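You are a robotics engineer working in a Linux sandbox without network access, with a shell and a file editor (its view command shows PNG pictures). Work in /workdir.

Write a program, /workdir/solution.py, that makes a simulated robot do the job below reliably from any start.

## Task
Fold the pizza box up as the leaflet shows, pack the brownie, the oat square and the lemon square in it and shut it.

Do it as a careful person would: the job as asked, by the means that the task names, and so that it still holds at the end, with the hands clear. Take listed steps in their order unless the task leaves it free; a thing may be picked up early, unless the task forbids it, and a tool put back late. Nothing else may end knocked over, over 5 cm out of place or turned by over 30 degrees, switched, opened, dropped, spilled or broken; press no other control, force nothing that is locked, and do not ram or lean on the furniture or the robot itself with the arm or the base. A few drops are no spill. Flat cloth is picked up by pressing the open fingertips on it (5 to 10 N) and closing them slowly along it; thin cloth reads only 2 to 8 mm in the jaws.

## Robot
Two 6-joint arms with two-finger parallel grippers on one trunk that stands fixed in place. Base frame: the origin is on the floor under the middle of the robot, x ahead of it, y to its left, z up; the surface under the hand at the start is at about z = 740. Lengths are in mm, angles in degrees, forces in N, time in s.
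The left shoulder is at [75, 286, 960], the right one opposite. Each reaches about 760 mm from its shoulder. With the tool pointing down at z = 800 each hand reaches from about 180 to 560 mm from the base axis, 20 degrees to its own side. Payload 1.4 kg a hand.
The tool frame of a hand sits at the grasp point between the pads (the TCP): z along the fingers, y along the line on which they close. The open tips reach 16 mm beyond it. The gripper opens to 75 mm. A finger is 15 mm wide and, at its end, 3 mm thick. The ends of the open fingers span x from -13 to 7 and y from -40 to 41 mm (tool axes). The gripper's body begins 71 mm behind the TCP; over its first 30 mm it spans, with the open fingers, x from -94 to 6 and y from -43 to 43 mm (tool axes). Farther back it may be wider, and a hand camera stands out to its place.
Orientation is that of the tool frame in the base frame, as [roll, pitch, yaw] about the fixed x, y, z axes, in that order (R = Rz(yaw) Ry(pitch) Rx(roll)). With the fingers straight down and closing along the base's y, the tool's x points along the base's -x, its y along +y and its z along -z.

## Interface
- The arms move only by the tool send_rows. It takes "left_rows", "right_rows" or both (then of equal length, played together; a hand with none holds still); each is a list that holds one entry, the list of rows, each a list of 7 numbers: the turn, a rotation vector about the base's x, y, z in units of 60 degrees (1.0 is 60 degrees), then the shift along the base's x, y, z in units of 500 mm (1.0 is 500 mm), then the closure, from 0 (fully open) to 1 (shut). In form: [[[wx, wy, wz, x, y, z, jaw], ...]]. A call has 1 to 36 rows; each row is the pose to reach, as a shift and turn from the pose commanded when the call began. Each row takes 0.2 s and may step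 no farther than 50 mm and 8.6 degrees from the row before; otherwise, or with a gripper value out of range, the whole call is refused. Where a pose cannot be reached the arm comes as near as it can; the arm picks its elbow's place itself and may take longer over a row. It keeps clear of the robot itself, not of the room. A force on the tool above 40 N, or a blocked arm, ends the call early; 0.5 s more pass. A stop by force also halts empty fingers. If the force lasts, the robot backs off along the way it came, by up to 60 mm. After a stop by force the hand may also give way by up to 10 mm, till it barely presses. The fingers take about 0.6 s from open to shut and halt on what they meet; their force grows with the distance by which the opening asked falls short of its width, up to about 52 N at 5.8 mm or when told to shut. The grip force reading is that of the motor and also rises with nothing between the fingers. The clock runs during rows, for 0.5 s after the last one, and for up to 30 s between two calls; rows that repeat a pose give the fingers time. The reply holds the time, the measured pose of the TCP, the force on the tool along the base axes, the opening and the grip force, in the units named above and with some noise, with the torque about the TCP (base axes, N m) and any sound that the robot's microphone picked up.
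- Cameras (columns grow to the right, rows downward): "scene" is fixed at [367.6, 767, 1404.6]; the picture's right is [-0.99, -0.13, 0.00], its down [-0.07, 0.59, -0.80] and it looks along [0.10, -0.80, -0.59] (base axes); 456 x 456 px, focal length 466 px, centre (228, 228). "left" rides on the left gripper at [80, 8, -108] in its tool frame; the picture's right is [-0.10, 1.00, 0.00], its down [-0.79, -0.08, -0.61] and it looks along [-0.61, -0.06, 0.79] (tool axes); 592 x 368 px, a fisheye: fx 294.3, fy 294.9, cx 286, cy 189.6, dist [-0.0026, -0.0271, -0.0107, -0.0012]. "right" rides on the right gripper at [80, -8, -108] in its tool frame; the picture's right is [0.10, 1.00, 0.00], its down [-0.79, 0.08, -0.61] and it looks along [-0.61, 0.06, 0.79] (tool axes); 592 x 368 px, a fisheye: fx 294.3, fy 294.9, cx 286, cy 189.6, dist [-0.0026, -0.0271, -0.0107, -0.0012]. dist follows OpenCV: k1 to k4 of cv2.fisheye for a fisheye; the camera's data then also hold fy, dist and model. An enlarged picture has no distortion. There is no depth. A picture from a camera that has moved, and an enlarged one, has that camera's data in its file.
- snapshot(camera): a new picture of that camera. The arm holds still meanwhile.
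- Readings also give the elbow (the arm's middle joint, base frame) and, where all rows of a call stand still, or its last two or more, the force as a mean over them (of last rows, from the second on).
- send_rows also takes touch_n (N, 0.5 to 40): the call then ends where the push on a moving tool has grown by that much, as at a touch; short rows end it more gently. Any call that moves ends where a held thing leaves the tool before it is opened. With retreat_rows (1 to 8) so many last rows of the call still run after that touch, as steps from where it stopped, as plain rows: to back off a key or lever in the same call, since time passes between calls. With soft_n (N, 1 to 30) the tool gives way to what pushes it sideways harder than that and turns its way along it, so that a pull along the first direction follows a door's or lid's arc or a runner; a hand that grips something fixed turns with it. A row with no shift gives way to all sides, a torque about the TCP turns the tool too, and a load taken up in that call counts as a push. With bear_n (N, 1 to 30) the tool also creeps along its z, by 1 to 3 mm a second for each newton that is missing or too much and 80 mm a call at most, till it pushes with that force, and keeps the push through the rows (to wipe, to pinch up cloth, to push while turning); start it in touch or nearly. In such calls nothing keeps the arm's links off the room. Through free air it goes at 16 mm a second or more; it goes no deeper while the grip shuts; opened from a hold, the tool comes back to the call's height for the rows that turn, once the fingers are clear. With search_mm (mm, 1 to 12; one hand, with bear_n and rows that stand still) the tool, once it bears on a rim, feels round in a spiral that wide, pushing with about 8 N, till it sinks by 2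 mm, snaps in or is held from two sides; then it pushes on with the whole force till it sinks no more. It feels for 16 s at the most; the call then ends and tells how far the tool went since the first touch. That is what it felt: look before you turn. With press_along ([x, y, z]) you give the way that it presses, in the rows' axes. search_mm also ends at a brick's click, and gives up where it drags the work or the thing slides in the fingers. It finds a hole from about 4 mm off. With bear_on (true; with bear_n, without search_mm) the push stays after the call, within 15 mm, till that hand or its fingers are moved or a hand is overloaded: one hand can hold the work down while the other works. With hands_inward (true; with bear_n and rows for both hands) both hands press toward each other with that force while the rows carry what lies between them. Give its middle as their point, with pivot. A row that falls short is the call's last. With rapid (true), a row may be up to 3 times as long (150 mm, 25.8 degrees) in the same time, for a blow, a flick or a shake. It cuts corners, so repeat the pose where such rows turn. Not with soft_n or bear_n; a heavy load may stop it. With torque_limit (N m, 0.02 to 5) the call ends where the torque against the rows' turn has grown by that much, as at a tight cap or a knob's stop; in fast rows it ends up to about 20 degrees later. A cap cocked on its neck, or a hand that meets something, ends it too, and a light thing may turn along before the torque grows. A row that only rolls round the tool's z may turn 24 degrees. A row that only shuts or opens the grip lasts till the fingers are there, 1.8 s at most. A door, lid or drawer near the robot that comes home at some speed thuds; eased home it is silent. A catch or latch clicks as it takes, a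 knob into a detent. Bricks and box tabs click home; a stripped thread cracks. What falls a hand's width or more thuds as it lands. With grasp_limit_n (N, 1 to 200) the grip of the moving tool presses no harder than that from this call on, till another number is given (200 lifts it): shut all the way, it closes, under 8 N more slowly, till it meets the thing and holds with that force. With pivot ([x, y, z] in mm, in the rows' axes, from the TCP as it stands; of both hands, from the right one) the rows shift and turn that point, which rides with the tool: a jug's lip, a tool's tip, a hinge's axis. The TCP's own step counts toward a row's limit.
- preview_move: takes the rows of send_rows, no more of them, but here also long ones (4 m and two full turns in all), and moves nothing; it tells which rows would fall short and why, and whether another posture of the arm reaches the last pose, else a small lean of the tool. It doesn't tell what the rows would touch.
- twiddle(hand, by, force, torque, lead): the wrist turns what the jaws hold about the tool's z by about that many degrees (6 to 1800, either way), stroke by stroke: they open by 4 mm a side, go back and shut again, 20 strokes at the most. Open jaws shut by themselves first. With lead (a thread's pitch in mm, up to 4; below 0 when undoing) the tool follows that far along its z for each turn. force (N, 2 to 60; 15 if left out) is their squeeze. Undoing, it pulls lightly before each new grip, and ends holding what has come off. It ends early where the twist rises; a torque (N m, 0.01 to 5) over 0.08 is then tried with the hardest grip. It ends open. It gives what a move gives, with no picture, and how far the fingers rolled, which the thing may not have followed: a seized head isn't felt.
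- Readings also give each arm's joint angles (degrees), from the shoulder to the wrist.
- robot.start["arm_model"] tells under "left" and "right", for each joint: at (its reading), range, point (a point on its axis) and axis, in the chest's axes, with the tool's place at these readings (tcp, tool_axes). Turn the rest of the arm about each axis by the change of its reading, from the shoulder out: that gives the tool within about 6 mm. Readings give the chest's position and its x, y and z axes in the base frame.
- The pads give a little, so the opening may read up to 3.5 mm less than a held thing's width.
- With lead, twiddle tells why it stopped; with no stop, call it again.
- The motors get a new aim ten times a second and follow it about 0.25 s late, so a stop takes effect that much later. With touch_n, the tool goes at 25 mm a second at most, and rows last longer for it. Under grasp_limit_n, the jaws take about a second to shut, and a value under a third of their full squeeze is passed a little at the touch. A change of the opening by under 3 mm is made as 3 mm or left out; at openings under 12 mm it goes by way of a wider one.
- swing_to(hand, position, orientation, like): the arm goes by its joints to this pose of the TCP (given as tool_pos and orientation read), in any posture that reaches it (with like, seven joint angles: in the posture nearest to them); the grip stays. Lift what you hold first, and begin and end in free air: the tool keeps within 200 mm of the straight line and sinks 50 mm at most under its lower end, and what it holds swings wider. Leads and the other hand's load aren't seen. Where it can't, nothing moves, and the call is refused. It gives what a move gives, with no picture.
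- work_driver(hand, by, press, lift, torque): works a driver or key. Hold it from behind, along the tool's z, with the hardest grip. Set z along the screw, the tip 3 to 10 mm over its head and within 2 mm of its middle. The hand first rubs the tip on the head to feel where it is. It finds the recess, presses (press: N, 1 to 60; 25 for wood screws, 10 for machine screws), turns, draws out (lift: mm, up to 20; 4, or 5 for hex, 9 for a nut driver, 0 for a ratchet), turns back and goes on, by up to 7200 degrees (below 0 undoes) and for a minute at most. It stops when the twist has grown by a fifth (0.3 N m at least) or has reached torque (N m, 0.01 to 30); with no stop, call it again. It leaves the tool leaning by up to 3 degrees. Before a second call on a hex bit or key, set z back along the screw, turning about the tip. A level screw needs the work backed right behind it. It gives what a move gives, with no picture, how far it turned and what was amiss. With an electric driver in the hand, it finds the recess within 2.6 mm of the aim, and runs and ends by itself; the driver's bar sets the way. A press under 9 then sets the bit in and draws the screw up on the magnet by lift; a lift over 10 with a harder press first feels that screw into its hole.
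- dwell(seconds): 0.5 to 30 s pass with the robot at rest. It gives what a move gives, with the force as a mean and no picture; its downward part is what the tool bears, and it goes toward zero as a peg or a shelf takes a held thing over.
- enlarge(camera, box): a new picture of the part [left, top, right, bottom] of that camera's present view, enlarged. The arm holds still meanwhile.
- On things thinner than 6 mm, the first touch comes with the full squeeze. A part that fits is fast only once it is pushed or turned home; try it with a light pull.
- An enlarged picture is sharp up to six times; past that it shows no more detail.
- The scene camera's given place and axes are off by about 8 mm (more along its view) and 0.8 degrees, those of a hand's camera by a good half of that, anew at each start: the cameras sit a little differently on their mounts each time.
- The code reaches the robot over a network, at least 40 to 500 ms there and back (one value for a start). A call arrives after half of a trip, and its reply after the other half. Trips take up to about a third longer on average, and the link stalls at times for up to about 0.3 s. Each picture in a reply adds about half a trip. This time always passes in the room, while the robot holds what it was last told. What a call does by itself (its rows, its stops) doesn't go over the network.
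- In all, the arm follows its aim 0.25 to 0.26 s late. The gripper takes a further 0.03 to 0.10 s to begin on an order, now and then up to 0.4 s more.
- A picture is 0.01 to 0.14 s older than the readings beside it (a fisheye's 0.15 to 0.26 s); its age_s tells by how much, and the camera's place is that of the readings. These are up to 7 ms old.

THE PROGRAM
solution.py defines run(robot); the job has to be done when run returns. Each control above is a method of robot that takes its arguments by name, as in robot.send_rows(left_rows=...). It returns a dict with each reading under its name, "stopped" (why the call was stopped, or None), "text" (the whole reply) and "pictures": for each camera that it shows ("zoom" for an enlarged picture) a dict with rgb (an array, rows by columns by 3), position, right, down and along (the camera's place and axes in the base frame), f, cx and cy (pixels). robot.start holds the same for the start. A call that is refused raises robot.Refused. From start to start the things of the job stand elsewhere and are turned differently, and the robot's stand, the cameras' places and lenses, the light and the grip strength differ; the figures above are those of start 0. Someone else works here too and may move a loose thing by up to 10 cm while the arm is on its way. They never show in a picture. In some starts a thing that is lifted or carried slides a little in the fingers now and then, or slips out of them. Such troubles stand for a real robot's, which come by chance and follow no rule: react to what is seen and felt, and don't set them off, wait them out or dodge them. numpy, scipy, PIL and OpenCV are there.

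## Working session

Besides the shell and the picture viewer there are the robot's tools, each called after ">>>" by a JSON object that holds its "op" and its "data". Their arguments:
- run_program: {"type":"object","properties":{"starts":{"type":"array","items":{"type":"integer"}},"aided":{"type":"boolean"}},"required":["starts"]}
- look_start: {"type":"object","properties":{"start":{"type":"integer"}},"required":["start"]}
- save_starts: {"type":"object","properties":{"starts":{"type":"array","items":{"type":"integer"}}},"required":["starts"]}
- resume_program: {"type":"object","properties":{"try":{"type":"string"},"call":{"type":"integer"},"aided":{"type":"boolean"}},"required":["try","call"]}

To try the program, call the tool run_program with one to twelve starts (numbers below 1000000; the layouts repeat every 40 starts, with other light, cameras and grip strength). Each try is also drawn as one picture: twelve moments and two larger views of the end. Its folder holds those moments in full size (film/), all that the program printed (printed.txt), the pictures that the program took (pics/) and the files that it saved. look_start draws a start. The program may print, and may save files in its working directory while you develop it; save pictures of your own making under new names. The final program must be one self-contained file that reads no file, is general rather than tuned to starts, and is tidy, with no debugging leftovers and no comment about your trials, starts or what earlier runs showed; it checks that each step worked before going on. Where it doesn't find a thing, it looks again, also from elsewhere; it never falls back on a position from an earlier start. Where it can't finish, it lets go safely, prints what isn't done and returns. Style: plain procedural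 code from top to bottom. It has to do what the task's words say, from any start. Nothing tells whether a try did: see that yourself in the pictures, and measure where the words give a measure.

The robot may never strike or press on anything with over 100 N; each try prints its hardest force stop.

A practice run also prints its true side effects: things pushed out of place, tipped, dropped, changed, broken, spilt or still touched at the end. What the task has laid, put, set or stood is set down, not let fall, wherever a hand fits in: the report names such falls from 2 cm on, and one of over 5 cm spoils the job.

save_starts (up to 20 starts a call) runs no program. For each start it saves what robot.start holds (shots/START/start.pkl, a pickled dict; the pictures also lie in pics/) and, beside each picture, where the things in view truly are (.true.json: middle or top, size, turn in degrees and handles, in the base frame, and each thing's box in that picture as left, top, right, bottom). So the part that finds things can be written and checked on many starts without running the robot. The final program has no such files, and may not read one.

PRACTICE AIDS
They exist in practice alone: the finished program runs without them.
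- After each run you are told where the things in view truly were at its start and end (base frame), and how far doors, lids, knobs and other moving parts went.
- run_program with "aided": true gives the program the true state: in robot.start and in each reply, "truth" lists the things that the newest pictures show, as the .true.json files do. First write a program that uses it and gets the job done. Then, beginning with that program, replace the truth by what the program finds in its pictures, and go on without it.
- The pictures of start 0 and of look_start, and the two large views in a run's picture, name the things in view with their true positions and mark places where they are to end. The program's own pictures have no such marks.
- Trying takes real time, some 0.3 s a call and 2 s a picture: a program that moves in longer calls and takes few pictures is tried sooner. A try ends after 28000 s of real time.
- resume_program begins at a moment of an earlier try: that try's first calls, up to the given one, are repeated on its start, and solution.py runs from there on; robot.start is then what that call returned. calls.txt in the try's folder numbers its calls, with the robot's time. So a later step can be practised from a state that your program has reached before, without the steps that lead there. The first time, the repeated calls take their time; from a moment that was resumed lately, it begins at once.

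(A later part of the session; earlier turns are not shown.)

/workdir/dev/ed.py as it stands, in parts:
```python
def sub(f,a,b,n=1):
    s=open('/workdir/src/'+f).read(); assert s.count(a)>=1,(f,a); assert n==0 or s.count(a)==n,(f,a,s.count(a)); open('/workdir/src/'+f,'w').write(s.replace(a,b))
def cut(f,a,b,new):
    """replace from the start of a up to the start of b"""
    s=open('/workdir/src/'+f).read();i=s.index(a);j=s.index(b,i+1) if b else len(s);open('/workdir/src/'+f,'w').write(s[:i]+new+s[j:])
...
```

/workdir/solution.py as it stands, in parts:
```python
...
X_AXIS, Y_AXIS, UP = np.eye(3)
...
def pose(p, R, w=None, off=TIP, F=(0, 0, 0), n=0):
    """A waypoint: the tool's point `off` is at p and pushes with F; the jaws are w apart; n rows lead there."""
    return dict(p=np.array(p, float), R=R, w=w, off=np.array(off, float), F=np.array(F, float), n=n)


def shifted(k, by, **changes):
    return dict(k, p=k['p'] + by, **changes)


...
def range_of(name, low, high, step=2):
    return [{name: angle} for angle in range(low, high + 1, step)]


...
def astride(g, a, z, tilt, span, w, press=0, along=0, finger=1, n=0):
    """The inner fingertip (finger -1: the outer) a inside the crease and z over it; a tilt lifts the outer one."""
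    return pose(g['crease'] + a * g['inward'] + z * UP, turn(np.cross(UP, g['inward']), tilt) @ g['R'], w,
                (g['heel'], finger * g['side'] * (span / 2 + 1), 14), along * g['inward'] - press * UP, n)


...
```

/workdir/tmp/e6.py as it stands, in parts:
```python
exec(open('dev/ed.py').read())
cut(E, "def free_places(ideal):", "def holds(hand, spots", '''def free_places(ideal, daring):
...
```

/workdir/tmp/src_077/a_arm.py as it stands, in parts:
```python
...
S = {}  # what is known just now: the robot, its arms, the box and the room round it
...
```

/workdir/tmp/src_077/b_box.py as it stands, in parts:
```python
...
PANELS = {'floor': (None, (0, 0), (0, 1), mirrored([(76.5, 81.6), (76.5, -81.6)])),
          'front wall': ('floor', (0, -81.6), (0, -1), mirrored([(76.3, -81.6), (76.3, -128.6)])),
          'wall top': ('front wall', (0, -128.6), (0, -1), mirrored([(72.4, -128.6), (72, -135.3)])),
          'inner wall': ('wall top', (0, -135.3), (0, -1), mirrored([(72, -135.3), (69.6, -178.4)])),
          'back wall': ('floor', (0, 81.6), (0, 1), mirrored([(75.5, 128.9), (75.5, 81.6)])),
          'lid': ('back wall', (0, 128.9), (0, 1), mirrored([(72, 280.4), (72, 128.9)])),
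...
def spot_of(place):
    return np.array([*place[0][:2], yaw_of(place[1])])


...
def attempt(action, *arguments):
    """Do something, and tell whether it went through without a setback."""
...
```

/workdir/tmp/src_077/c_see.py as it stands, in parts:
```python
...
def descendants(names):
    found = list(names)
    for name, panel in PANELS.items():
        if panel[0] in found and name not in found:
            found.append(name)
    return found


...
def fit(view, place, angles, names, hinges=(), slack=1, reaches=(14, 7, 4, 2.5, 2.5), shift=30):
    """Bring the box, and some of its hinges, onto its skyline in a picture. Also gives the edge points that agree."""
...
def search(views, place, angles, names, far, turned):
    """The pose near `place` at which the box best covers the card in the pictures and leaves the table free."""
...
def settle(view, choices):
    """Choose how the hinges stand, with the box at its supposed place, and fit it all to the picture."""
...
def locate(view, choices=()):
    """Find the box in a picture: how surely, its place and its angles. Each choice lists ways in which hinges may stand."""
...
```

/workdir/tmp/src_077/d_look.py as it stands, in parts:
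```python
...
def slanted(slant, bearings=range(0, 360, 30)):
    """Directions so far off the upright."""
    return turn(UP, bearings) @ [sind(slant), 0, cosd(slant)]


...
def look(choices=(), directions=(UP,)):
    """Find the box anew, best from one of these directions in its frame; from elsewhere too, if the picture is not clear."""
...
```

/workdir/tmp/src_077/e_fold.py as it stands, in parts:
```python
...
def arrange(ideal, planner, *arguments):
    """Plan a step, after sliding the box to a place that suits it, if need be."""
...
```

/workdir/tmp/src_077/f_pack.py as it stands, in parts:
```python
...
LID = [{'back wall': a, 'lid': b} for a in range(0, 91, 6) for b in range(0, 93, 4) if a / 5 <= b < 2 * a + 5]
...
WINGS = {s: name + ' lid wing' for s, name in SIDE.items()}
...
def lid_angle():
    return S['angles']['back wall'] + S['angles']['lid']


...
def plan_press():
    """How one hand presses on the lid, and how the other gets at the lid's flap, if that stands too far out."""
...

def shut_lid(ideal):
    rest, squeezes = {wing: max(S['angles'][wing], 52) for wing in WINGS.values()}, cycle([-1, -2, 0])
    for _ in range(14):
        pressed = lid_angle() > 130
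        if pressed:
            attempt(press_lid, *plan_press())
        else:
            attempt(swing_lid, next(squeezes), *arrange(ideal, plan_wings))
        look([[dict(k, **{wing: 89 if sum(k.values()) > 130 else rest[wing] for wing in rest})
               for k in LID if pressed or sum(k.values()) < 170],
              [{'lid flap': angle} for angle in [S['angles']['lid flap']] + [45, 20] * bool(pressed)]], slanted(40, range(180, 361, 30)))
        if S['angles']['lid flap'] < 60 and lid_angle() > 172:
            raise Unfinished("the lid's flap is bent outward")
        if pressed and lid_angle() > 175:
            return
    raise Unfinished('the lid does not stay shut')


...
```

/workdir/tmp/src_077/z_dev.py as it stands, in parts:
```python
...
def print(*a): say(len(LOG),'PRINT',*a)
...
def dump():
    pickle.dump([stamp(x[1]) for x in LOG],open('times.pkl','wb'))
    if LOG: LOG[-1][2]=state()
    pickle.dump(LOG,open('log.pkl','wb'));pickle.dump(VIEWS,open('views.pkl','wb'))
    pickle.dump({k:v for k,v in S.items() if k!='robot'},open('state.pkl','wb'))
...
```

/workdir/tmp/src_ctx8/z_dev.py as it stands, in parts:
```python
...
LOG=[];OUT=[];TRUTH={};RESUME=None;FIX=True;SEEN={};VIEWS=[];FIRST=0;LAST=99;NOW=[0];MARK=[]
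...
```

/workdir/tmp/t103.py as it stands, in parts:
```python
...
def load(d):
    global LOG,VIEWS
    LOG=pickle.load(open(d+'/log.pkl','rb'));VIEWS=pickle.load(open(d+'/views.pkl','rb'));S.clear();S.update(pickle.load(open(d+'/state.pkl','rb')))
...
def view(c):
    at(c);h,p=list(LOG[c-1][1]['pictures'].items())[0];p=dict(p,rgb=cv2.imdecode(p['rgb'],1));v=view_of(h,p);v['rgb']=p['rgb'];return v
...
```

```bash
cd /workdir && grep -n "^def " src/c_see.py && sed -n '/^def search/,$p' src/c_see.py; sed -n '/^def free_places/,/^def [a-z_]*flap/p' src/e_fold.py | head -120; cat tmp/t109.py; cat tmp/t103.py; for s in 257 258 241 243 250; do echo "== $s"; grep -v '^[0-9]*   \.' runs/077_start$s/out.txt | sed -n '/shutting/,$p' | cut -c1-110; done
```

```text
3:def borders(outline):
15:def outside(name, P):
19:def rim(name):
34:def descendants(names):
42:def colours(picture):
49:def table_colour(picture):
57:def view_of(hand, picture):
72:def camera(view, errors=None):
80:def project(lens, eye, P):
88:def sample(image, U):
92:def in_picture(U):
96:def behind_chest(eye, P):
101:def behind_arms(arms, eye, P):
111:def card_ahead(frames, eye, P, margin):
122:def edges(view, eye, place, angles, names):
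148:def profiles(image, E, steps):
152:def snap(view, E, reach):
163:def misfit(view, eye, place, frames, E):
169:def fit(view, place, angles, names, hinges=(), slack=1, reaches=(14, 7, 4, 2.5, 2.5), shift=30):
192:def search(views, place, angles, names, far, turned):
216:def backdrop(view, angles, names):
224:def evidence(view, angles, names, ground):
237:def settle(view, choices):
252:def locate(view, choices=()):
266:def calibrate(views):
def search(views, place, angles, names, far, turned):
    """The pose near `place` at which the box best covers the card in the pictures and leaves the table free."""
    frames = panel_frames(angles)
    inner = card_points(angles, [name for name in PANELS if name not in names])[::11]
    ring = np.mgrid[-170:171:16, -230:370:16, 0:1].reshape(3, -1).T.astype(float)
    gap = cKDTree(card_points(angles)[:, :2]).query(ring[:, :2])[0]
    ring, parts = ring[(gap > 8) & (gap < 40)], []
    for view in views:
        eye = camera(view)
        free = ring[card_ahead(frames, (eye[0] - place[0]) @ place[1], ring, 5) < -9e3]
        vote = view['card'] - view['table']
        parts += [(view['lens'], eye, inner, vote), (view['lens'], eye, free, -vote)]
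    best = spot_of(place)
    for step, spin, steps, spins in ((18, 6, int(far / 18), int(turned / 6)), (6, 2, 2, 2)):
        tries = best + np.mgrid[-steps:steps + 1, -steps:steps + 1, -spins:spins + 1].reshape(3, -1).T * [step, step, spin]
        R, score = inverse(turn(UP, tries[:, 2])), 0
        for lens, eye, P, vote in parts:
            U = project(lens, eye, P @ R + np.c_[tries[:, :2], np.full(len(tries), TABLE)][:, None])
            column, row = np.clip(U[..., 0], 0, 591).astype(int), np.clip(U[..., 1], 0, 367).astype(int)
            score = score + (vote[row, column] * in_picture(U)).sum(1)
        best = tries[score.argmax()]
    return placed(*best)


def backdrop(view, angles, names):
    """The points of the table, in the box frame, that no other panels hide, and how much each looks like card rather than table."""
    eye, P = camera(view), np.mgrid[-300:301:7, -300:440:7, 0:1].reshape(3, -1).T
    U, others = project(view['lens'], eye, from_box(P)), {n: f for n, f in panel_frames(angles).items() if n not in names}
    free = in_picture(U) & (card_ahead(others, to_box(eye[0]), P, 2) < -9e3)
    return P[free], sample(0.1 * view['card'] - 0.3 * view['table'], U[free])


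def evidence(view, angles, names, ground):
    """How well the picture bears out some panels at these angles: they cover card, end against the table or stand out from card."""
    eye, steps, (P, votes) = camera(view), np.arange(-3, 3.1, 1.5), ground
    E = edges(view, eye, S['place'], angles, names)
    warmth, jump = profiles(view['warmth'], E, steps), abs(np.diff(profiles(view['shade'], E, steps))).max(1)
    inner, outer = warmth[:, :2].mean(1), warmth[:, -2:].mean(1)
    ends = np.clip(np.maximum((inner - outer) / (inner + 0.1) / 0.45, jump / 0.6), 0, 1) - 0.6
    marks = (np.clip((jump - 0.025) / np.where(E['blunt'], 0.13, 0.06), 0, 1) - 0.42) * np.where(E['blunt'], 1, 0.7) * ~E['at_slot']
    crowd = np.exp(-norm(E['U'][:, None] - E['U']) ** 2 / 18).sum(1)
    own = {name: frame for name, frame in panel_frames(angles).items() if name in names}
    return (np.where(E['skyline'], ends, marks) / crowd).sum() + votes[card_ahead(own, to_box(eye[0]), P, 0) > -9e3].sum()


def settle(view, choices):
    """Choose how the hinges stand, with the box at its supposed place, and fit it all to the picture."""
    angles = dict(S['angles'])
    for options in choices:
        names = descendants(options[0])
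        ground = backdrop(view, angles, names)
        angles.update(max(options, key=lambda option: evidence(view, dict(angles, **option), names, ground)))
    if angles['inner wall'] == LATCHED['inner wall']:
        angles.update(LATCHED)
    hinges = [name for name, panel in PANELS.items() if angles[name] != LATCHED.get(name)
              and (angles[name] > 12 or angles.get(panel[0], 0) > 60)]
    place, angles, _, quality = fit(view, S['place'], angles, PANELS, hinges, 1, (4, 2.5, 2.5))
    return quality, placed(*spot_of(place)), angles


def locate(view, choices=()):
    """Find the box in a picture: how surely, its place and its angles. Each choice lists ways in which hinges may stand."""
    doubtful = descendants([name for options in choices for name in options[0]])
    known, before, results = [name for name in PANELS if name not in doubtful], S['place'], []
    for far, names in product((False, True), (known, PANELS)[:1 + bool(doubtful)]):
        start = search([view], before, S['angles'], names, 130, 36) if far else before
        S['place'] = fit(view, start, S['angles'], names)[0]
        results.append(settle(view, choices))
        if results[-1][0] > 0.7:
            break
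    S['place'] = before
    return best_of(results)


def calibrate(views):
    """Fit the arms' errors and the blank's pose to the edge points found in pictures of the flat blank."""
    frames, start = panel_frames({}), spot_of(S['place'])
    free = ERROR_SPREAD > 0

    def state(x):
        errors = {hand: ERRORS.copy() for hand in HANDS}
        for hand, part in zip(HANDS, np.split(x[3:], 2)):
            errors[hand][free] += part * ERROR_SPREAD[free]
        return placed(*(start + 20 * x[:3])), errors

    def residuals(x):
        place, errors = state(x)
        d = [misfit(view, camera(view, errors[view['hand']]), place, frames, view['edges']) for view in views]
        astray = [(forward(hand, Q_USUAL + misreading(hand, Q_USUAL, errors=errors[hand]), errors[hand])[0]
                   - forward(hand, Q_USUAL, AS_READ)[0]) / 4 for hand in HANDS]
        return np.concatenate([x] + astray + [v * np.sqrt(16 / len(v) / (1 + np.mean(v * v) / 9) ** 0.5) for v in d])

    return state(least_squares(residuals, np.zeros(3 + 2 * free.sum()), max_nfev=12).x)


def free_places(ideal, daring):
    """Where the box is, and where it can be slid without touching anything, nearest to the ideal place first.

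    A daring search takes in wider turns, and places with less room round them.
    """
    here, P = spot_of(S['place']), card_points(S['angles'])[::4]
    turns = 12 * np.arange(-2 - 2 * daring, 3 + 2 * daring) if raised_sides() else [here[2] - ideal[2]]
    spots = np.array(list(product(range(-60 - 15 * daring, 91, 15), range(-120, 121, 15), turns))) + ideal
    spots = np.vstack([here, spots[np.abs(spots - here).max(1) > 8]])
    gaps = []
    for t in np.linspace(0, 1, 6):
        at = here + t * (spots - here)
        Q = P[:, :2] @ inverse(turn(UP, at[:, 2]))[:, :2, :2] + at[:, None, :2]
        things = [on_map(distances, Q) + 99 * (TABLE + P[:, 2] > top + 8) for distances, top in S['things']]
        gaps.append(np.minimum(np.min(things + [Q[..., 0] - 136], (0, 2)), at[:, 0] + 40 - S['edge']))
    free = (np.min(gaps, 0) >= min(gaps[0][0] - 2, 8 - 5 * daring)) & (gaps[-1] >= 14 - 8 * daring)
    free[0] = gaps[0][0] > 2 or daring or not free.any()
    cost = norm((spots - ideal) * [1, 0.5, 2.2]) * (np.arange(len(spots)) > 0) - (np.arange(len(spots)) == 0)
    return spots[free][cost[free].argsort()]


def plans_at(spots, enough, planner, arguments):
    """Plan a step for one place of the box after another, till a plan is good enough. The present place is preferred."""
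    place, plans = S['place'], []
    for spot in spots:
        S['place'] = placed(*spot)
        here = norm(spot - spot_of(place)) < 1
        plan = planner(*arguments)
        plans.append((plan[0] + 4 * here, here, spot, plan))
        if plan[0] > (enough if here else max(17 - len(plans) / 5, 5)):
            break
    S['place'] = place
    return plans


def arrange(ideal, planner, *arguments):
    """Plan a step, after sliding the box to a place that suits it, if need be."""
    for enough in (13, 8, 6, 5, 4, 3, 2, 0):
        plans = plans_at(free_places(ideal, False)[:60] if enough else [spot_of(S['place'])], enough, planner, arguments)
        if 0 < enough < 13 and best_of(plans)[0] < 5:
            plans += plans_at(free_places(ideal, True)[:170], enough, planner, arguments)
        _, here, spot, plan = best_of(plans)
        elsewhere = [other for _, stays, other, _ in plans if not stays]
        if plan[0] <= max(enough - 5, 0) and elsewhere:
            here, spot = False, elsewhere[0]
        if here and plan[0] > 0:
            return plan[1:]
        if here:
            break
        attempt(drag, spot)
        look()
    raise Unfinished('the arms do not reach the box')


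def holds(hand, spots, press, turns=LEANS):
    """Ways to press on the box with shut fingers at one of the spots: score, spot, turn and balls."""
    turns, spots = np.tile(turns, (len(spots), 1, 1)), np.repeat(spots, len(turns), 0)
    c, R = from_box(spots), S['place'][1] @ turns
    Q, margin = backward(hand, c - R @ TIP, R)
    usable = (margin > 6) & ((c[:, 0] > S['edge'] + 15) | (press == 0))
    spots, turns, c, Q, margin = (v[usable] for v in (spots, turns, c, Q, margin))
    B, aimed = balls(hand, Q, 0), aimed_balls(hand, Q, 0, overshoot(hand, Q, c, -press * UP))
    score = np.min([(margin - 3) * 3, room(B) * 2, off_body(hand, aimed) * 2], 0)
    for lift in (0, 25, 50):
        score[score > 10] = np.minimum(score[score > 10], 3 * off_card(B[score > 10] + lift * UP))
    return [v[score > 10] for v in (score, spots, turns, B, aimed)]


def best_hold(options, other):
    """The hold that keeps best clear of the other arm."""
    score, spots, turns, B, aimed = options
    if other is None or not len(score):
        return -99, None
    gap = np.minimum(apart(B, other), apart(aimed, other)) - 15
    total = np.minimum(np.minimum(score, gap), 36) + 0.02 * (np.minimum(score, 60) + np.minimum(gap, 60))
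    return total.max(), pose(spots[total.argmax()], turns[total.argmax()], 0)


def hold_down(hand, hold, press):
    park(OTHER[hand])
    approach(hand, shifted(hold, 65 * UP))
    work(hand, [shifted(hold, 10 * UP), hold, dict(hold, F=-press * UP)], grasp_limit_n=20)


def range_of(name, low, high, step=2):
    return [{name: angle} for angle in range(low, high + 1, step)]


# ---------------------------------------------------------------- sides, wings and the lid's flap

# Each of them: the middle of its crease, its length, the least and the best angle for it to rest at, and its last fold.
FLAPS = {'left side': ((-76.5, 0), 45.4, 85, 87.5, 168), 'right side': ((76.5, 0), 45.4, 85, 87.5, 168),
         'left lid wing': ((-72, 215), 37.8, 48, 57, 115), 'right lid wing': ((72, 215), 37.8, 48, 57, 115),
         'lid flap': ((0, 280.4), 38.1, 89, 103, 173)}


def flap_grip(name, side, pitch, shift):
exec(open('/workdir/tmp/t103.py').read().split("if __name__")[0])
ims=[]
for a in sys.argv[1:]:
    s,c=map(int,a.split(':'));load(f'runs/076_start{s}')
    while LOG[c-1][0]!='snapshot': c-=1
    v=view(c);im=v['rgb'][...,::-1].copy();U=project(v['lens'],camera(v),rim_points(PANELS))
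    for u in U[in_picture(U)]: cv2.circle(im,tuple(int(x) for x in u),1,(0,0,255),-1)
    cv2.putText(im,f"{s}:{c} bw{S['angles']['back wall']:.0f} l{S['angles']['lid']:.0f}",(5,20),0,.6,(0,255,255),2);ims.append(im)
ims+=[0*ims[0]]*(len(ims)%2)
cv2.imwrite('tmp/v.png',np.vstack([np.hstack(ims[i:i+2]) for i in range(0,len(ims),2)]))
exec(open('/workdir/dev/env.py').read()) if 0 else None
import glob,pickle,sys,os
os.environ['OMP_NUM_THREADS']='1'
exec(''.join(open(f).read() for f in sorted(glob.glob('/workdir/src/[a-y]_*.py'))))
def load(d):
    global LOG,VIEWS
    LOG=pickle.load(open(d+'/log.pkl','rb'));VIEWS=pickle.load(open(d+'/views.pkl','rb'));S.clear();S.update(pickle.load(open(d+'/state.pkl','rb')))
def at(c):
    S.update(LOG[c-1][2]);S['reply']=[x[1] for x in LOG[:c] if 'left_tool_pos' in x[1]][-1]
def view(c):
    at(c);h,p=list(LOG[c-1][1]['pictures'].items())[0];p=dict(p,rgb=cv2.imdecode(p['rgb'],1));v=view_of(h,p);v['rgb']=p['rgb'];return v
if __name__=='__main__':
  for s in (138,):
    load(f'runs/075_start{s}')
    for V in [v for v in VIEWS if v['kind']=='cakes' and len(v['calls'])==4][:2]:
        for c in V['calls']:
            v=view(c);t=V['truth']['lemon square'];P=np.array([*t['centre'][:2],771])+np.mgrid[-12:13:3,-12:13:3,0:1].reshape(3,-1).T
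            U=project(v['lens'],camera(v),P);T=np.array([sample(v['tint'][...,i],U) for i in range(3)]);C=[sample(v['rgb'][...,i].astype(float),U).mean() for i in range(3)]
            print(c,U.mean(0).round(),'in',in_picture(U).mean().round(2),'hid',behind_arms(v['arms'],camera(v)[0],P).mean().round(2),'red',np.percentile(T[0],[10,50,90]).round(2),'blue',np.percentile(T[1],[10,50,90]).round(2),np.round(C))
  for s,c in ((109,423),(132,495),(116,383)):
    load(f'runs/075_start{s}');c=[i+1 for i,x in enumerate(LOG) if x[2] and x[2]['step']==5 and x[2]['right']['w']==0 and x[2]['left']['w']==0][-2];at(c)
    B=balls('left',true_joints('left'),9);R=S['place'][1].T@forward('left',true_joints('left'))[1]
    print(s,c,'tool z',R[:,2].round(2),'x',R[:,0].round(2))
    for l in (15,30):
        S['angles'].update({'back wall':90,'lid':l});P=from_box(card_points(S['angles'],[n for n in PANELS if 'lid' not in n]));d=cKDTree(P).query(B)[0]-RADII;print('  l',l,'ball',d.argmin(),d.min().round(),to_box(B[d.argmin()]).round())
== 257
518 ===== shutting the lid cpu138
518 => plan_wings
518 planned both score 23 n1 cpu1 t1311 369,153,-91
521 glance l moved 0,0,0
521 PRINT Setback: the box has moved
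523 look l q0.70 370,153,-90 bw36 l8 llw57 rlw57 lf104
523 => plan_wings
523 planned both score 24 n1 cpu1 t1324 370,153,-90
526 glance l ok 0,0,0
528 glance r ok 0,0,0
!! 548 stopped in row 3 (right hand): the held thing left the tool; the commanded pose is now the measured one
555 look l q0.83 388,150,-85 bw89 l73 llw89 rlw89 lf104
558 glance l ok 0,0,0
565 look l q0.77 386,149,-85 bw90 l88 llw89 rlw89 lf104
566 end t1416 cpu151 
== 258
681 ===== shutting the lid cpu240
681 => plan_wings
681 drag 376,151,-91 -> 429,150,-90
684 glance l ok -3,1,-0
689 look l q0.72 423,153,-91 
689 planned both score 14 n3 cpu2 t1852 423,153,-91
692 glance l moved 0,0,0
692 PRINT Setback: the box has moved
694 look l q0.69 424,149,-90 bw37 l8 llw56 rlw55 lf104
694 => plan_wings
694 planned both score 16 n1 cpu1 t1864 424,149,-90
697 glance l ok 0,0,0
699 glance r ok 0,0,0
!! 719 stopped in row 3 (left hand): the held thing left the tool; the commanded pose is now the measured one
726 look r q0.82 417,148,-91 bw90 l72 llw89 rlw89 lf104
729 glance l ok 0,0,0
736 look l q0.73 415,145,-91 bw90 l89 llw89 rlw89 lf104
737 end t1964 cpu261 
== 241
486 ===== shutting the lid cpu118
486 => plan_wings
486 drag 353,107,-90 -> 382,107,-90
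489 glance l ok 0,0,0
494 look l q0.66 381,107,-90 
494 planned both score 19 n3 cpu3 t1211 381,107,-90
497 glance l moved 0,0,0
497 PRINT Setback: the box has moved
499 look l q0.76 382,108,-89 bw34 l10 llw58 rlw61 lf102
499 => plan_wings
499 planned both score 20 n1 cpu1 t1223 382,108,-89
502 glance l ok 0,0,0
504 glance r ok 0,0,0
528 look r q0.87 379,110,-85 bw90 l72 llw89 rlw89 lf102
531 glance l ok 0,0,0
538 look l q0.76 381,107,-85 bw90 l89 llw89 rlw89 lf102
539 end t1311 cpu136 
== 243
472 ===== shutting the lid cpu100
472 => plan_wings
472 drag 354,199,-91 -> 365,150,-90
475 glance l ok -2,-2,0
480 look l q0.70 363,149,-90 
480 planned both score 30 n3 cpu3 t1136 363,149,-90
483 glance l moved 0,0,0
483 PRINT Setback: the box has moved
485 look l q0.69 365,150,-90 bw36 l8 llw60 rlw56 lf106
485 => plan_wings
485 planned both score 30 n1 cpu1 t1147 365,150,-90
488 glance l ok 0,0,0
490 glance r ok 0,0,0
!! 510 stopped in row 4 (left hand): the held thing left the tool; the commanded pose is now the measured one
517 look r q0.68 353,146,-97 bw91 l71 llw89 rlw89 lf106
520 glance l ok 0,0,0
527 look l q0.79 352,144,-96 bw90 l88 llw89 rlw89 lf106
528 end t1249 cpu130 
== 250
500 ===== shutting the lid cpu180
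500 => plan_wings
500 planned both score 21 n1 cpu1 t1257 368,166,-91
503 glance l ok 0,0,0
505 glance r moved 0,0,0
505 PRINT Setback: the box has moved
508 look r q0.82 368,166,-90 bw36 l8 llw57 rlw57 lf105
508 => plan_wings
508 planned both score 19 n1 cpu1 t1278 368,166,-90
511 glance l ok 0,0,0
513 glance r ok 0,0,0
!! 533 stopped in row 2 (left hand): the held thing left the tool; the commanded pose is now the measured one
540 look r q0.80 366,166,-91 bw90 l72 llw89 rlw89 lf105
543 glance l ok 0,0,0
550 look l q0.84 366,164,-90 bw91 l89 llw89 rlw89 lf105
551 end t1365 cpu192 
```

```bash
cd /workdir && sed -i 's/076_start/077_start/' tmp/t109.py && python tmp/t109.py 246:437 246:461 246:463 246:466 246:468 246:471 && cat > tmp/t120.py <<'E'
exec(open('/workdir/tmp/t103.py').read().split("if __name__")[0])
import time
load('runs/077_start246')
calls=[c for c in range(459,480) if LOG[c-1][0]=='snapshot']
print(calls)
for c in calls[:8]:
    v=view(c);rest={w:57 for w in WINGS.values()}
    choices=[[dict(k, **{wing: 89 if sum(k.values()) > 130 else rest[wing] for wing in rest}) for k in LID if sum(k.values()) < 170],[{'lid flap':105}]]
    out=[];t=time.time()
    for ang in ({'back wall':42,'lid':20},{'back wall':48,'lid':40},{'back wall':89,'lid':71}):
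        A=dict(S['angles'],**ang);before=S['place']
        st=search([v],before,A,PANELS,130,60)
        S['place']=fit(v,st,A,[n for n in PANELS if n not in descendants(['back wall'])])[0]
        q,p,a=settle(v,choices);S['place']=before
        out.append((spot_of(st).round(),round(q,2),spot_of(p).round(),round(a['back wall']),round(a['lid'])))
    print(c,round(time.time()-t,1),*out,sep='\n   ',flush=True)
E
timeout 100 python tmp/t120.py
```

```text
[461, 463, 466, 468, 471, 473, 476, 479]
461
   8.2
   (array([303.,  84., -45.]), np.float64(0.51), array([305.,  81., -44.]), 44, 40)
   (array([309.,  84., -43.]), np.float64(0.51), array([305.,  81., -44.]), 44, 40)
   (array([459., 246., -55.]), np.float64(0.42), array([471., 237., -49.]), 90, 44)
463
   7.9
   (array([375., 156., -45.]), np.float64(0.33), array([367., 146., -43.]), 91, 20)
   (array([369., 156., -41.]), np.float64(0.34), array([367., 146., -43.]), 91, 20)
   (array([435., 234., -61.]), np.float64(0.14), array([426., 234., -67.]), 54, 76)
466
   9.4
   (array([ 327.,   90., -135.]), np.float64(0.39), array([ 326.,   98., -134.]), 6, 4)
   (array([ 327.,   90., -135.]), np.float64(0.39), array([ 326.,   98., -134.]), 6, 4)
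   (array([ 333.,   78., -135.]), np.float64(0.38), array([ 326.,   98., -134.]), 6, 4)
468
   8.8
   (array([309.,  72., -47.]), np.float64(0.63), array([305.,  80., -44.]), 36, 48)
   (array([309.,  78., -41.]), np.float64(0.57), array([305.,  80., -45.]), 31, 55)
   (array([ 357.,  114., -131.]), np.float64(0.21), array([ 334.,  104., -137.]), 84, 56)
471
   8.2
   (array([303.,  84., -39.]), np.float64(0.59), array([303.,  81., -45.]), 43, 39)
   (array([309.,  84., -39.]), np.float64(0.59), array([303.,  81., -45.]), 44, 39)
   (array([ 411.,  288., -113.]), np.float64(0.21), array([ 417.,  279., -112.]), 91, 55)
473
   8.2
   (array([309.,  84., -41.]), np.float64(0.49), array([304.,  82., -45.]), 50, 36)
   (array([309.,  84., -41.]), np.float64(0.49), array([304.,  82., -45.]), 50, 36)
   (array([447., 258., -55.]), np.float64(0.13), array([429., 265., -57.]), 48, 88)
476
   7.2
   (array([ 333.,   84., -139.]), np.float64(0.41), array([ 326.,   96., -134.]), 71, 88)
   (array([309.,  78., -45.]), np.float64(0.72), array([307.,  81., -44.]), 47, 56)
   (array([ 327.,   90., -133.]), np.float64(0.41), array([ 326.,   96., -134.]), 71, 88)
479
   7.5
   (array([ 327.,   90., -131.]), np.float64(0.39), array([ 324.,  100., -134.]), 6, 4)
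   (array([309.,  78., -45.]), np.float64(0.74), array([306.,  81., -44.]), 47, 37)
   (array([ 327.,   84., -131.]), np.float64(0.38), array([ 323.,  100., -135.]), 6, 4)
```

View /workdir/tmp/v.png

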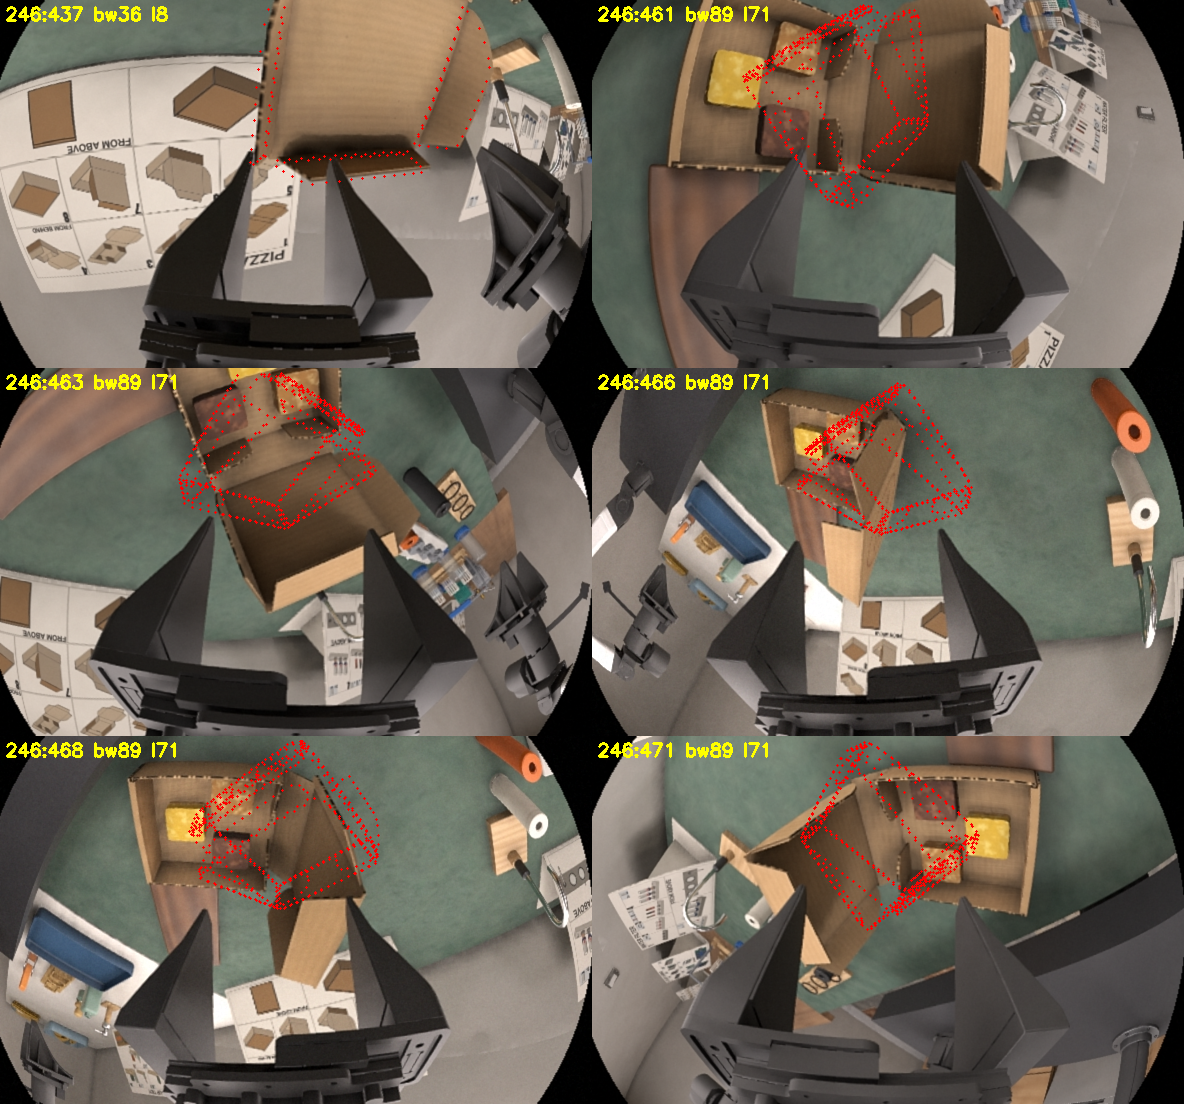

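```bash
cd /workdir && cat > tmp/e7.py <<'E'
exec(open('dev/ed.py').read())
cut(F,"def shut_lid(ideal):","        if S['angles']['lid flap'] < 60 and",'''def look_at_lid(rest, pressed):
    """See how the lid stands. If the box is not found, the lid may have sprung back: look for it with the lid upright."""
    lids = [dict(k, **{wing: 89 if sum(k.values()) > 130 else rest[wing] for wing in rest})
            for k in LID if pressed or sum(k.values()) < 170]
    flaps = [{'lid flap': angle} for angle in [S['angles']['lid flap']] + [45, 20] * pressed]
    try:
        look([lids, flaps], slanted(40, range(180, 361, 30)))
    except Unfinished:
        S['angles'].update({'back wall': 48, 'lid': 40}, **rest)
        look([lids, flaps], slanted(30))


def shut_lid(ideal):
    rest, squeezes = {wing: max(S['angles'][wing], 52) for wing in WINGS.values()}, cycle([-1, -2, 0])
    for _ in range(14):
        pressed = bool(lid_angle() > 130)
        if pressed:
            attempt(press_lid, *plan_press())
        else:
            attempt(swing_lid, next(squeezes), *arrange(ideal, plan_wings))
        look_at_lid(rest, pressed)
''')
E
cat dev/ed.py; python tmp/e7.py; sed -n '/^def look_at_lid/,/^# ---/p' src/f_pack.py; awk 'length>132{print FILENAME":"FNR": "$0}' src/[a-y]_*.py; tail -n 5 tmp/dryA.txt | cut -c1-200; sed -n '/^def drag/,/^def free_places/p' src/e_fold.py; sed -n '1,/^def drag/p' src/e_fold.py | tail -n 60
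cat > tmp/t120.py <<'E'
exec(open('/workdir/tmp/t103.py').read().split("if __name__")[0])
import time
load('runs/077_start246')
for c in map(int,sys.argv[1:]):
    v=view(c);rest={w:57 for w in WINGS.values()}
    choices=[[dict(k, **{wing: 89 if sum(k.values()) > 130 else rest[wing] for wing in rest}) for k in LID if sum(k.values()) < 170],[{'lid flap':105}]]
    S['angles']=dict(S['angles'],**{'back wall':48,'lid':40},**rest)
    q,p,a=locate(v,choices)
    print(c,round(q,2),spot_of(p).round(),[round(a[n]) for n in ('back wall','lid','left lid wing','right lid wing')],flush=True)
E
(timeout 60 python tmp/t120.py 461 468 471 473 & timeout 60 python tmp/t120.py 463 466 476 479; wait)
```

```text
def sub(f,a,b,n=1):
    s=open('/workdir/src/'+f).read(); assert s.count(a)>=1,(f,a); assert n==0 or s.count(a)==n,(f,a,s.count(a)); open('/workdir/src/'+f,'w').write(s.replace(a,b))
def cut(f,a,b,new):
    """replace from the start of a up to the start of b"""
    s=open('/workdir/src/'+f).read();i=s.index(a);j=s.index(b,i+1) if b else len(s);open('/workdir/src/'+f,'w').write(s[:i]+new+s[j:])
A,B,C,D,E,F,G,Z='a_arm.py b_box.py c_see.py d_look.py e_fold.py f_pack.py g_run.py z_dev.py'.split()
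def look_at_lid(rest, pressed):
    """See how the lid stands. If the box is not found, the lid may have sprung back: look for it with the lid upright."""
    lids = [dict(k, **{wing: 89 if sum(k.values()) > 130 else rest[wing] for wing in rest})
            for k in LID if pressed or sum(k.values()) < 170]
    flaps = [{'lid flap': angle} for angle in [S['angles']['lid flap']] + [45, 20] * pressed]
    try:
        look([lids, flaps], slanted(40, range(180, 361, 30)))
    except Unfinished:
        S['angles'].update({'back wall': 48, 'lid': 40}, **rest)
        look([lids, flaps], slanted(30))


def shut_lid(ideal):
    rest, squeezes = {wing: max(S['angles'][wing], 52) for wing in WINGS.values()}, cycle([-1, -2, 0])
    for _ in range(14):
        pressed = bool(lid_angle() > 130)
        if pressed:
            attempt(press_lid, *plan_press())
        else:
            attempt(swing_lid, next(squeezes), *arrange(ideal, plan_wings))
        look_at_lid(rest, pressed)
        if S['angles']['lid flap'] < 60 and lid_angle() > 172:
            raise Unfinished("the lid's flap is bent outward")
        if pressed and lid_angle() > 175:
            return
    raise Unfinished('the lid does not stay shut')


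# ---------------------------------------------------------------- the cakes
src/e_fold.py:24:     return grips or [(abs(pitch) / 5 + abs(y - 70) / 15, pose([0, y, 3], turn(UP, spin) @ turn(Y_AXIS, pitch) @ DOWN, 66, F=-12 * UP))
src/e_fold.py:179:     work(hand, [astride(g, 7, 1.5, level, wide, wide, 17, 2, n=2), astride(g, 1 + 6 * (start > 30), 1.5, level, L, L - 1, 17, 1, n=4)], wait=1)
src/e_fold.py:279:         look([range_of(name, -4, min(int(start) + 74, 110 if soft else 96))] + [range_of(ear, -30, 0, 10) for ear in ears * int(start > 50)],
src/f_pack.py:183:             nudge = [shifted(at, [0, -12, 32]), at, shifted(at, [0, 17, -2], F=np.array([0, 1.3, 1]), n=6), shifted(at, 4 * Y_AXIS, n=4)]
[213] 340,130,-99 e164 [1] |3 [1] drag>340,145,-114 [3] tip:l20/n11 [3] drag>340,115,-90 [12] drag>340,100,-90 [53] 
def drag_grips():
    """Ways to take hold of the box, each with its drawback: by a side wall, or by pressing on it while it is flat."""
    grips = []
    for s, y, tilt, spin in product(raised_sides(), (0, -30, 30), (0, 15, -15, 30, -30), (90, 270)):
        angle = S['angles'][SIDE[s] + ' side']
        grips.append((abs(tilt) / 5 + abs(y) / 15, pose([s * (76.5 + 27 * cosd(angle)), y, 1.5 + 27 * sind(angle)],
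                      turn(Y_AXIS, s * (90 - angle)) @ leaning(tilt, 0, spin), 0, F=-2 * UP)))
    return grips or [(abs(pitch) / 5 + abs(y - 70) / 15, pose([0, y, 3], turn(UP, spin) @ turn(Y_AXIS, pitch) @ DOWN, 66, F=-12 * UP))
                     for y, pitch, spin in product((20, 70, 170), (0, 20, -20), range(0, 360, 30))]


def drag(target):
    """Slide the box to a place, or part of the way there."""
    here = spot_of(S['place'])
    for part in (1, 0.5, 0.25):
        stops, plans = [placed(*(here + (target - here) * t)) for t in np.linspace(0, part, 4)], []
        for hand, (drawback, grip) in product(HANDS, drag_grips()):
            way = slide(stops, grip)
            above = [shifted(k, -55 * k['R'][:, 2], F=0 * UP, w=max(k['w'], 30)) for k in (way[0], way[-1])]
            score = min(merit(hand, way + above)[0], on_table([k['p'] for k in way]) + 25 - 0.8 * grip['w'], 30)
            if score > 0:
                score = min(score, merit(hand, [above[0], way[0]], [SIDE[s] + ' side' for s in raised_sides()])[0])
            plans.append((score - drawback, hand, way, above))
        score, hand, way, above = best_of(plans)
        if score > 5:
            break
    if score < -5:
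        raise Setback('the box cannot be dragged')
    first, last, wide = way[0], way[-1], above[0]['w']
    pull = np.zeros(3) if raised_sides() else 5 * (last['p'] - first['p']) / max(norm(last['p'] - first['p']), 8)
    park(OTHER[hand])
    approach(hand, above[0])
    work(hand, [shifted(first, -10 * first['R'][:, 2], F=0 * UP, w=wide), dict(first, F=0 * UP, w=wide), dict(first, n=5)],
         grasp_limit_n=200)
    if raised_sides() and not 1 < opening(hand) < 7:
        raise Setback('the side wall is not in the jaws')
    work(hand, [dict(k, F=k['F'] + pull) for k in way], step=10, swing=2)
    work(hand, [dict(last, n=2), dict(last, F=0 * UP, w=wide, n=4), above[1]])
    S['place'] = stops[-1]


def free_places(ideal, daring):
# ---------------------------------------------------------------- shifting the box and holding it down

def on_table(points):
    """How far behind the table's front edge these points of the box are."""
    return from_box(points)[..., 0].min() - S['edge']


def slide(places, low):
    """Poses in the box frame of a hand that slides the box through these places."""
    return [pose(to_box(c + R @ low['p']), S['place'][1].T @ R @ low['R'], low['w'], F=low['F']) for c, R in places]


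def raised_sides():
    return [s for s, name in SIDE.items() if S['angles'][name + ' side'] > 50]


def drag_grips():
463 0.33 [463. 237. -47.] [90, 44, 89, 89]
461 0.44 [305.  81. -44.] [45, 39, 56, 57]
466 0.39 [ 326.   98. -134.] [6, 4, 57, 56]
468 0.63 [305.  80. -44.] [36, 48, 56, 57]
476 0.72 [307.  81. -44.] [47, 56, 57, 57]
471 0.59 [303.  81. -45.] [43, 40, 56, 57]
473 0.55 [304.  81. -46.] [59, 25, 55, 57]
479 0.74 [306.  81. -44.] [47, 37, 55, 58]
```

```bash
cd /workdir && cat > tmp/e8.py <<'E'
exec(open('dev/ed.py').read())
sub(E,"""    return grips or [(abs(pitch) / 5 + abs(y - 70) / 15, pose([0, y, 3], turn""","""    return grips or [(abs(pitch) / 5 + abs(y - 70) / 15,
                      pose([0, y, 3], turn""")
sub(E,"""wide, wide, 17, 2, n=2), astride(g, 1 + 6""","""wide, wide, 17, 2, n=2),
                astride(g, 1 + 6""")
sub(E,"""110 if soft else 96))] + [range_of(ear,""","""110 if soft else 96))]
             + [range_of(ear,""")
sub(F,"""            nudge = [shifted(at, [0, -12, 32]), at, shifted(at, [0, 17, -2], F=np.array([0, 1.3, 1]), n=6), shifted(at, 4 * Y_AXIS, n=4)]""",
"""            nudge = [shifted(at, [0, -12, 32]), at, shifted(at, [0, 17, -2], F=np.array([0, 1.3, 1]), n=6),
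                     shifted(at, 4 * Y_AXIS, n=4)]""")
E
python tmp/e8.py && cat src/[a-y]_*.py > solution.py && cp solution.py tmp/clean_078.py && python - <<'E'
import ast,builtins,glob
src=open('/workdir/solution.py').read();t=ast.parse(src)
ns={};exec(compile(src,'solution.py','exec'),ns)
bound={n.id for n in ast.walk(t) if isinstance(n,ast.Name) and not isinstance(n.ctx,ast.Load)}|{a.arg for a in ast.walk(t) if isinstance(a,ast.arg)}|{n.name for n in ast.walk(t) if isinstance(n,(ast.FunctionDef,ast.ExceptHandler))}
print('undefined',{n.id for n in ast.walk(t) if isinstance(n,ast.Name)}-bound-set(ns)-set(dir(builtins)))
old=ast.parse(''.join(open(f).read() for f in sorted(glob.glob('/workdir/tmp/src_077/[a-y]_*.py'))))
d=lambda t:{getattr(n,'name',None) or ast.dump(n):ast.dump(n) for n in t.body}
a,b=d(old),d(t);print('changed',[k[:40] for k in b if a.get(k)!=b[k]],len(src.splitlines()),'lines')
E
cat src/z_dev.py | grep -n "^def \|^[A-Za-z_]* *=" | head -40; cat tmp/main.py; head -n 30 solution.py; (AT=305,81,-44 timeout 40 python dev/dry.py 7-7 246 | tail -n 3 | cut -c1-300)
```

```text
undefined set()
changed ['look_at_lid', 'shut_lid'] 2094 lines
6:TMAX=9999;LOG=[];OUT=[];TRUTH={};RESUME=None;FIX=True;SEEN={};VIEWS=[];FIRST=0;LAST=99;NOW=[0];MARK=[]
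7:def say(*a):
9:def print(*a): say(len(LOG),'PRINT',*a)
10:def note(r):
24:def state(): return dict({k:(type(v)(v) if isinstance(v,(dict,list)) else v) for k,v in S.items() if k not in('robot','things','reply')},step=NOW[0])
25:def true_angles(): return {n:t['now'] for n,t in TRUTH.items() if 'now' in t}
26:def ab(n): return ''.join(w[0] for w in n.split())
27:def tr():
31:fm=lambda v:','.join(f'{x:.0f}' for x in v)
32:def rep(tag,*hs):
38:def true_spot():
40:def wrap(name):
45:def _(old,*a,**k):
49:def _(old,ways,*a,**k):
52:def _(old,hand):
55:def _(old,view,choices=()):
68:def _(old,hand):
84:def _(old,views):
90:def _(old,ideal,planner,*a):
99:def _(old,target):
102:def _(old,views,middle,radius,heights):
105:GOON=()
106:def main():
118:def stamp(r): return (r['time'],tuple(r['left_tool_pos']),tuple(r['right_tool_pos'])) if 'time' in r else r.get('stamp') or tuple(np.r_[[np.r_[p['position'],p['along']] for p in r.get('pictures',{}).values()]].ravel().round(4))
119:def dump():
124:def run(robot):
LAST=7;TMAX=2300;GOON=();FIX=False
"""Fold the pizza box as its leaflet shows, pack the three cakes in it and shut it.

Lengths are in mm, forces in N. The box frame has its origin on the table under the middle of the
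box's floor, x across the box and y toward the lid.
"""
import re
from contextlib import suppress
from itertools import cycle, product

import cv2
import numpy as np
from scipy.ndimage import binary_opening, map_coordinates
from scipy.optimize import least_squares
from scipy.spatial import cKDTree
from scipy.spatial.transform import Rotation

HANDS = ('left', 'right')
OTHER = {'left': 'right', 'right': 'left'}
SIGN = {'left': 1, 'right': -1}
TABLE = 740.0
X_AXIS, Y_AXIS, UP = np.eye(3)
DOWN = np.diag([-1.0, 1.0, -1.0])
S = {}  # what is known just now: the robot, its arms, the box and the room round it


class Setback(Exception):
    """A move or a step did not go as planned."""


class Unfinished(Exception):
[246] 305,81,-44 e164 |7 drag>365,141,-90  t103 cpu2
```

```bash
cd /workdir && sed -n '105,150p' src/z_dev.py | cut -c1-260; sed -n '/^def attempt/,/^def [a-z_]*(/p;/^def recover/,/^def [a-z_]*(/p;/^def park/,/^def [a-z_]*(/p' solution.py
```

```text
GOON=()
def main():
    for n,(name,step) in enumerate(STEPS):
        if FIRST<=n<=LAST:
            NOW[0]=n;say(len(LOG),'=====',name,f'cpu{time.process_time():.0f}')
            try: step()
            except Unfinished as e:
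                if n not in GOON or 'time limit' in str(e): raise
                say(len(LOG),'Unfinished:',e);S['bad']=1
            dump()
            if n==4 and S.get('bad'): break
    recover()
    for hand in HANDS: attempt(park,hand)
def stamp(r): return (r['time'],tuple(r['left_tool_pos']),tuple(r['right_tool_pos'])) if 'time' in r else r.get('stamp') or tuple(np.r_[[np.r_[p['position'],p['along']] for p in r.get('pictures',{}).values()]].ravel().round(4))
def dump():
    pickle.dump([stamp(x[1]) for x in LOG],open('times.pkl','wb'))
    if LOG: LOG[-1][2]=state()
    pickle.dump(LOG,open('log.pkl','wb'));pickle.dump(VIEWS,open('views.pkl','wb'))
    pickle.dump({k:v for k,v in S.items() if k!='robot'},open('state.pkl','wb'))
def run(robot):
    global FIRST,RESUME
    open('out.txt','w').close()
    S.update(robot=Spy(robot), reply=robot.start, errors={hand: ERRORS for hand in HANDS}, things=[],clicks=0,margin=6,angles={name: 0 for name in PANELS}, place=placed(360, 130, -90),alarm=0)
    if robot.start.get('time',1)>0:
        import glob,os
        for d in sorted(glob.glob('/workdir/runs/*/times.pkl'))[::-1]:
            hit=[i+1 for i,k in enumerate(pickle.load(open(d,'rb'))) if k==stamp(robot.start)]
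            if hit: RESUME=(d.split('/')[-2],hit[0]);break
        say('resume',RESUME)
    if RESUME:
        d=f'/workdir/runs/{RESUME[0]}/';L=pickle.load(open(d+'log.pkl','rb'))[:RESUME[1]];S.update(pickle.load(open(d+'state.pkl','rb')))
        for t,r,st in L:
            LOG.append([t,dict({k:v for k,v in r.items() if k!='pictures'},stamp=stamp(r)),st]);note(r)
            if 'left_tool_pos' in r: S['reply']=r
        S.update(st);FIRST=FIRST or S.pop('step')
    else:
        note(robot.start)
        for hand in HANDS: take_over(hand,75)
    try: main()
    except Exception as e: say(traceback.format_exc()[-700:])
    finally: say(len(LOG),'end',f't{S["reply"]["time"]:.0f} cpu{time.process_time():.0f}',tr());dump()
def park(hand):
    """Take a hand out of the way, to its own side of the box."""
    y = np.clip(SIGN[hand] * S['place'][0][1] + 310, 330, 560)
    target = pose([250, y * SIGN[hand], 975], turn(UP, SIGN[hand] * (y - 300) / 6) @ DOWN, 75)
    if norm(fingertips(hand) - target['p']) > 60:
        travel(hand, target)


def lift_off(hand, height=70, w=None):
def recover():
    """After a setback: let go and lift clear, last the hand that holds the box down."""
    for hand in sorted(HANDS, key=lambda hand: norm(S[hand]['F'])):
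        for _ in range(3):
            try:
                if fingertips(hand)[2] < 880 or S[hand]['F'].any():
                    lift_off(hand, w=min(opening(hand) + 20, 75) if opening(hand) > 1 else 0)
                if S[hand]['adrift']:
                    swing_true(hand)
                break
            except (Setback, S['robot'].Refused):
                take_over(hand, opening(hand))


def attempt(action, *arguments):
def attempt(action, *arguments):
    """Do something, and tell whether it went through without a setback."""
    try:
        action(*arguments)
        return True
    except (Setback, S['robot'].Refused) as setback:
        print('Setback:', setback)
        recover()
        return False


def merit(hand, way, skip=None):
```

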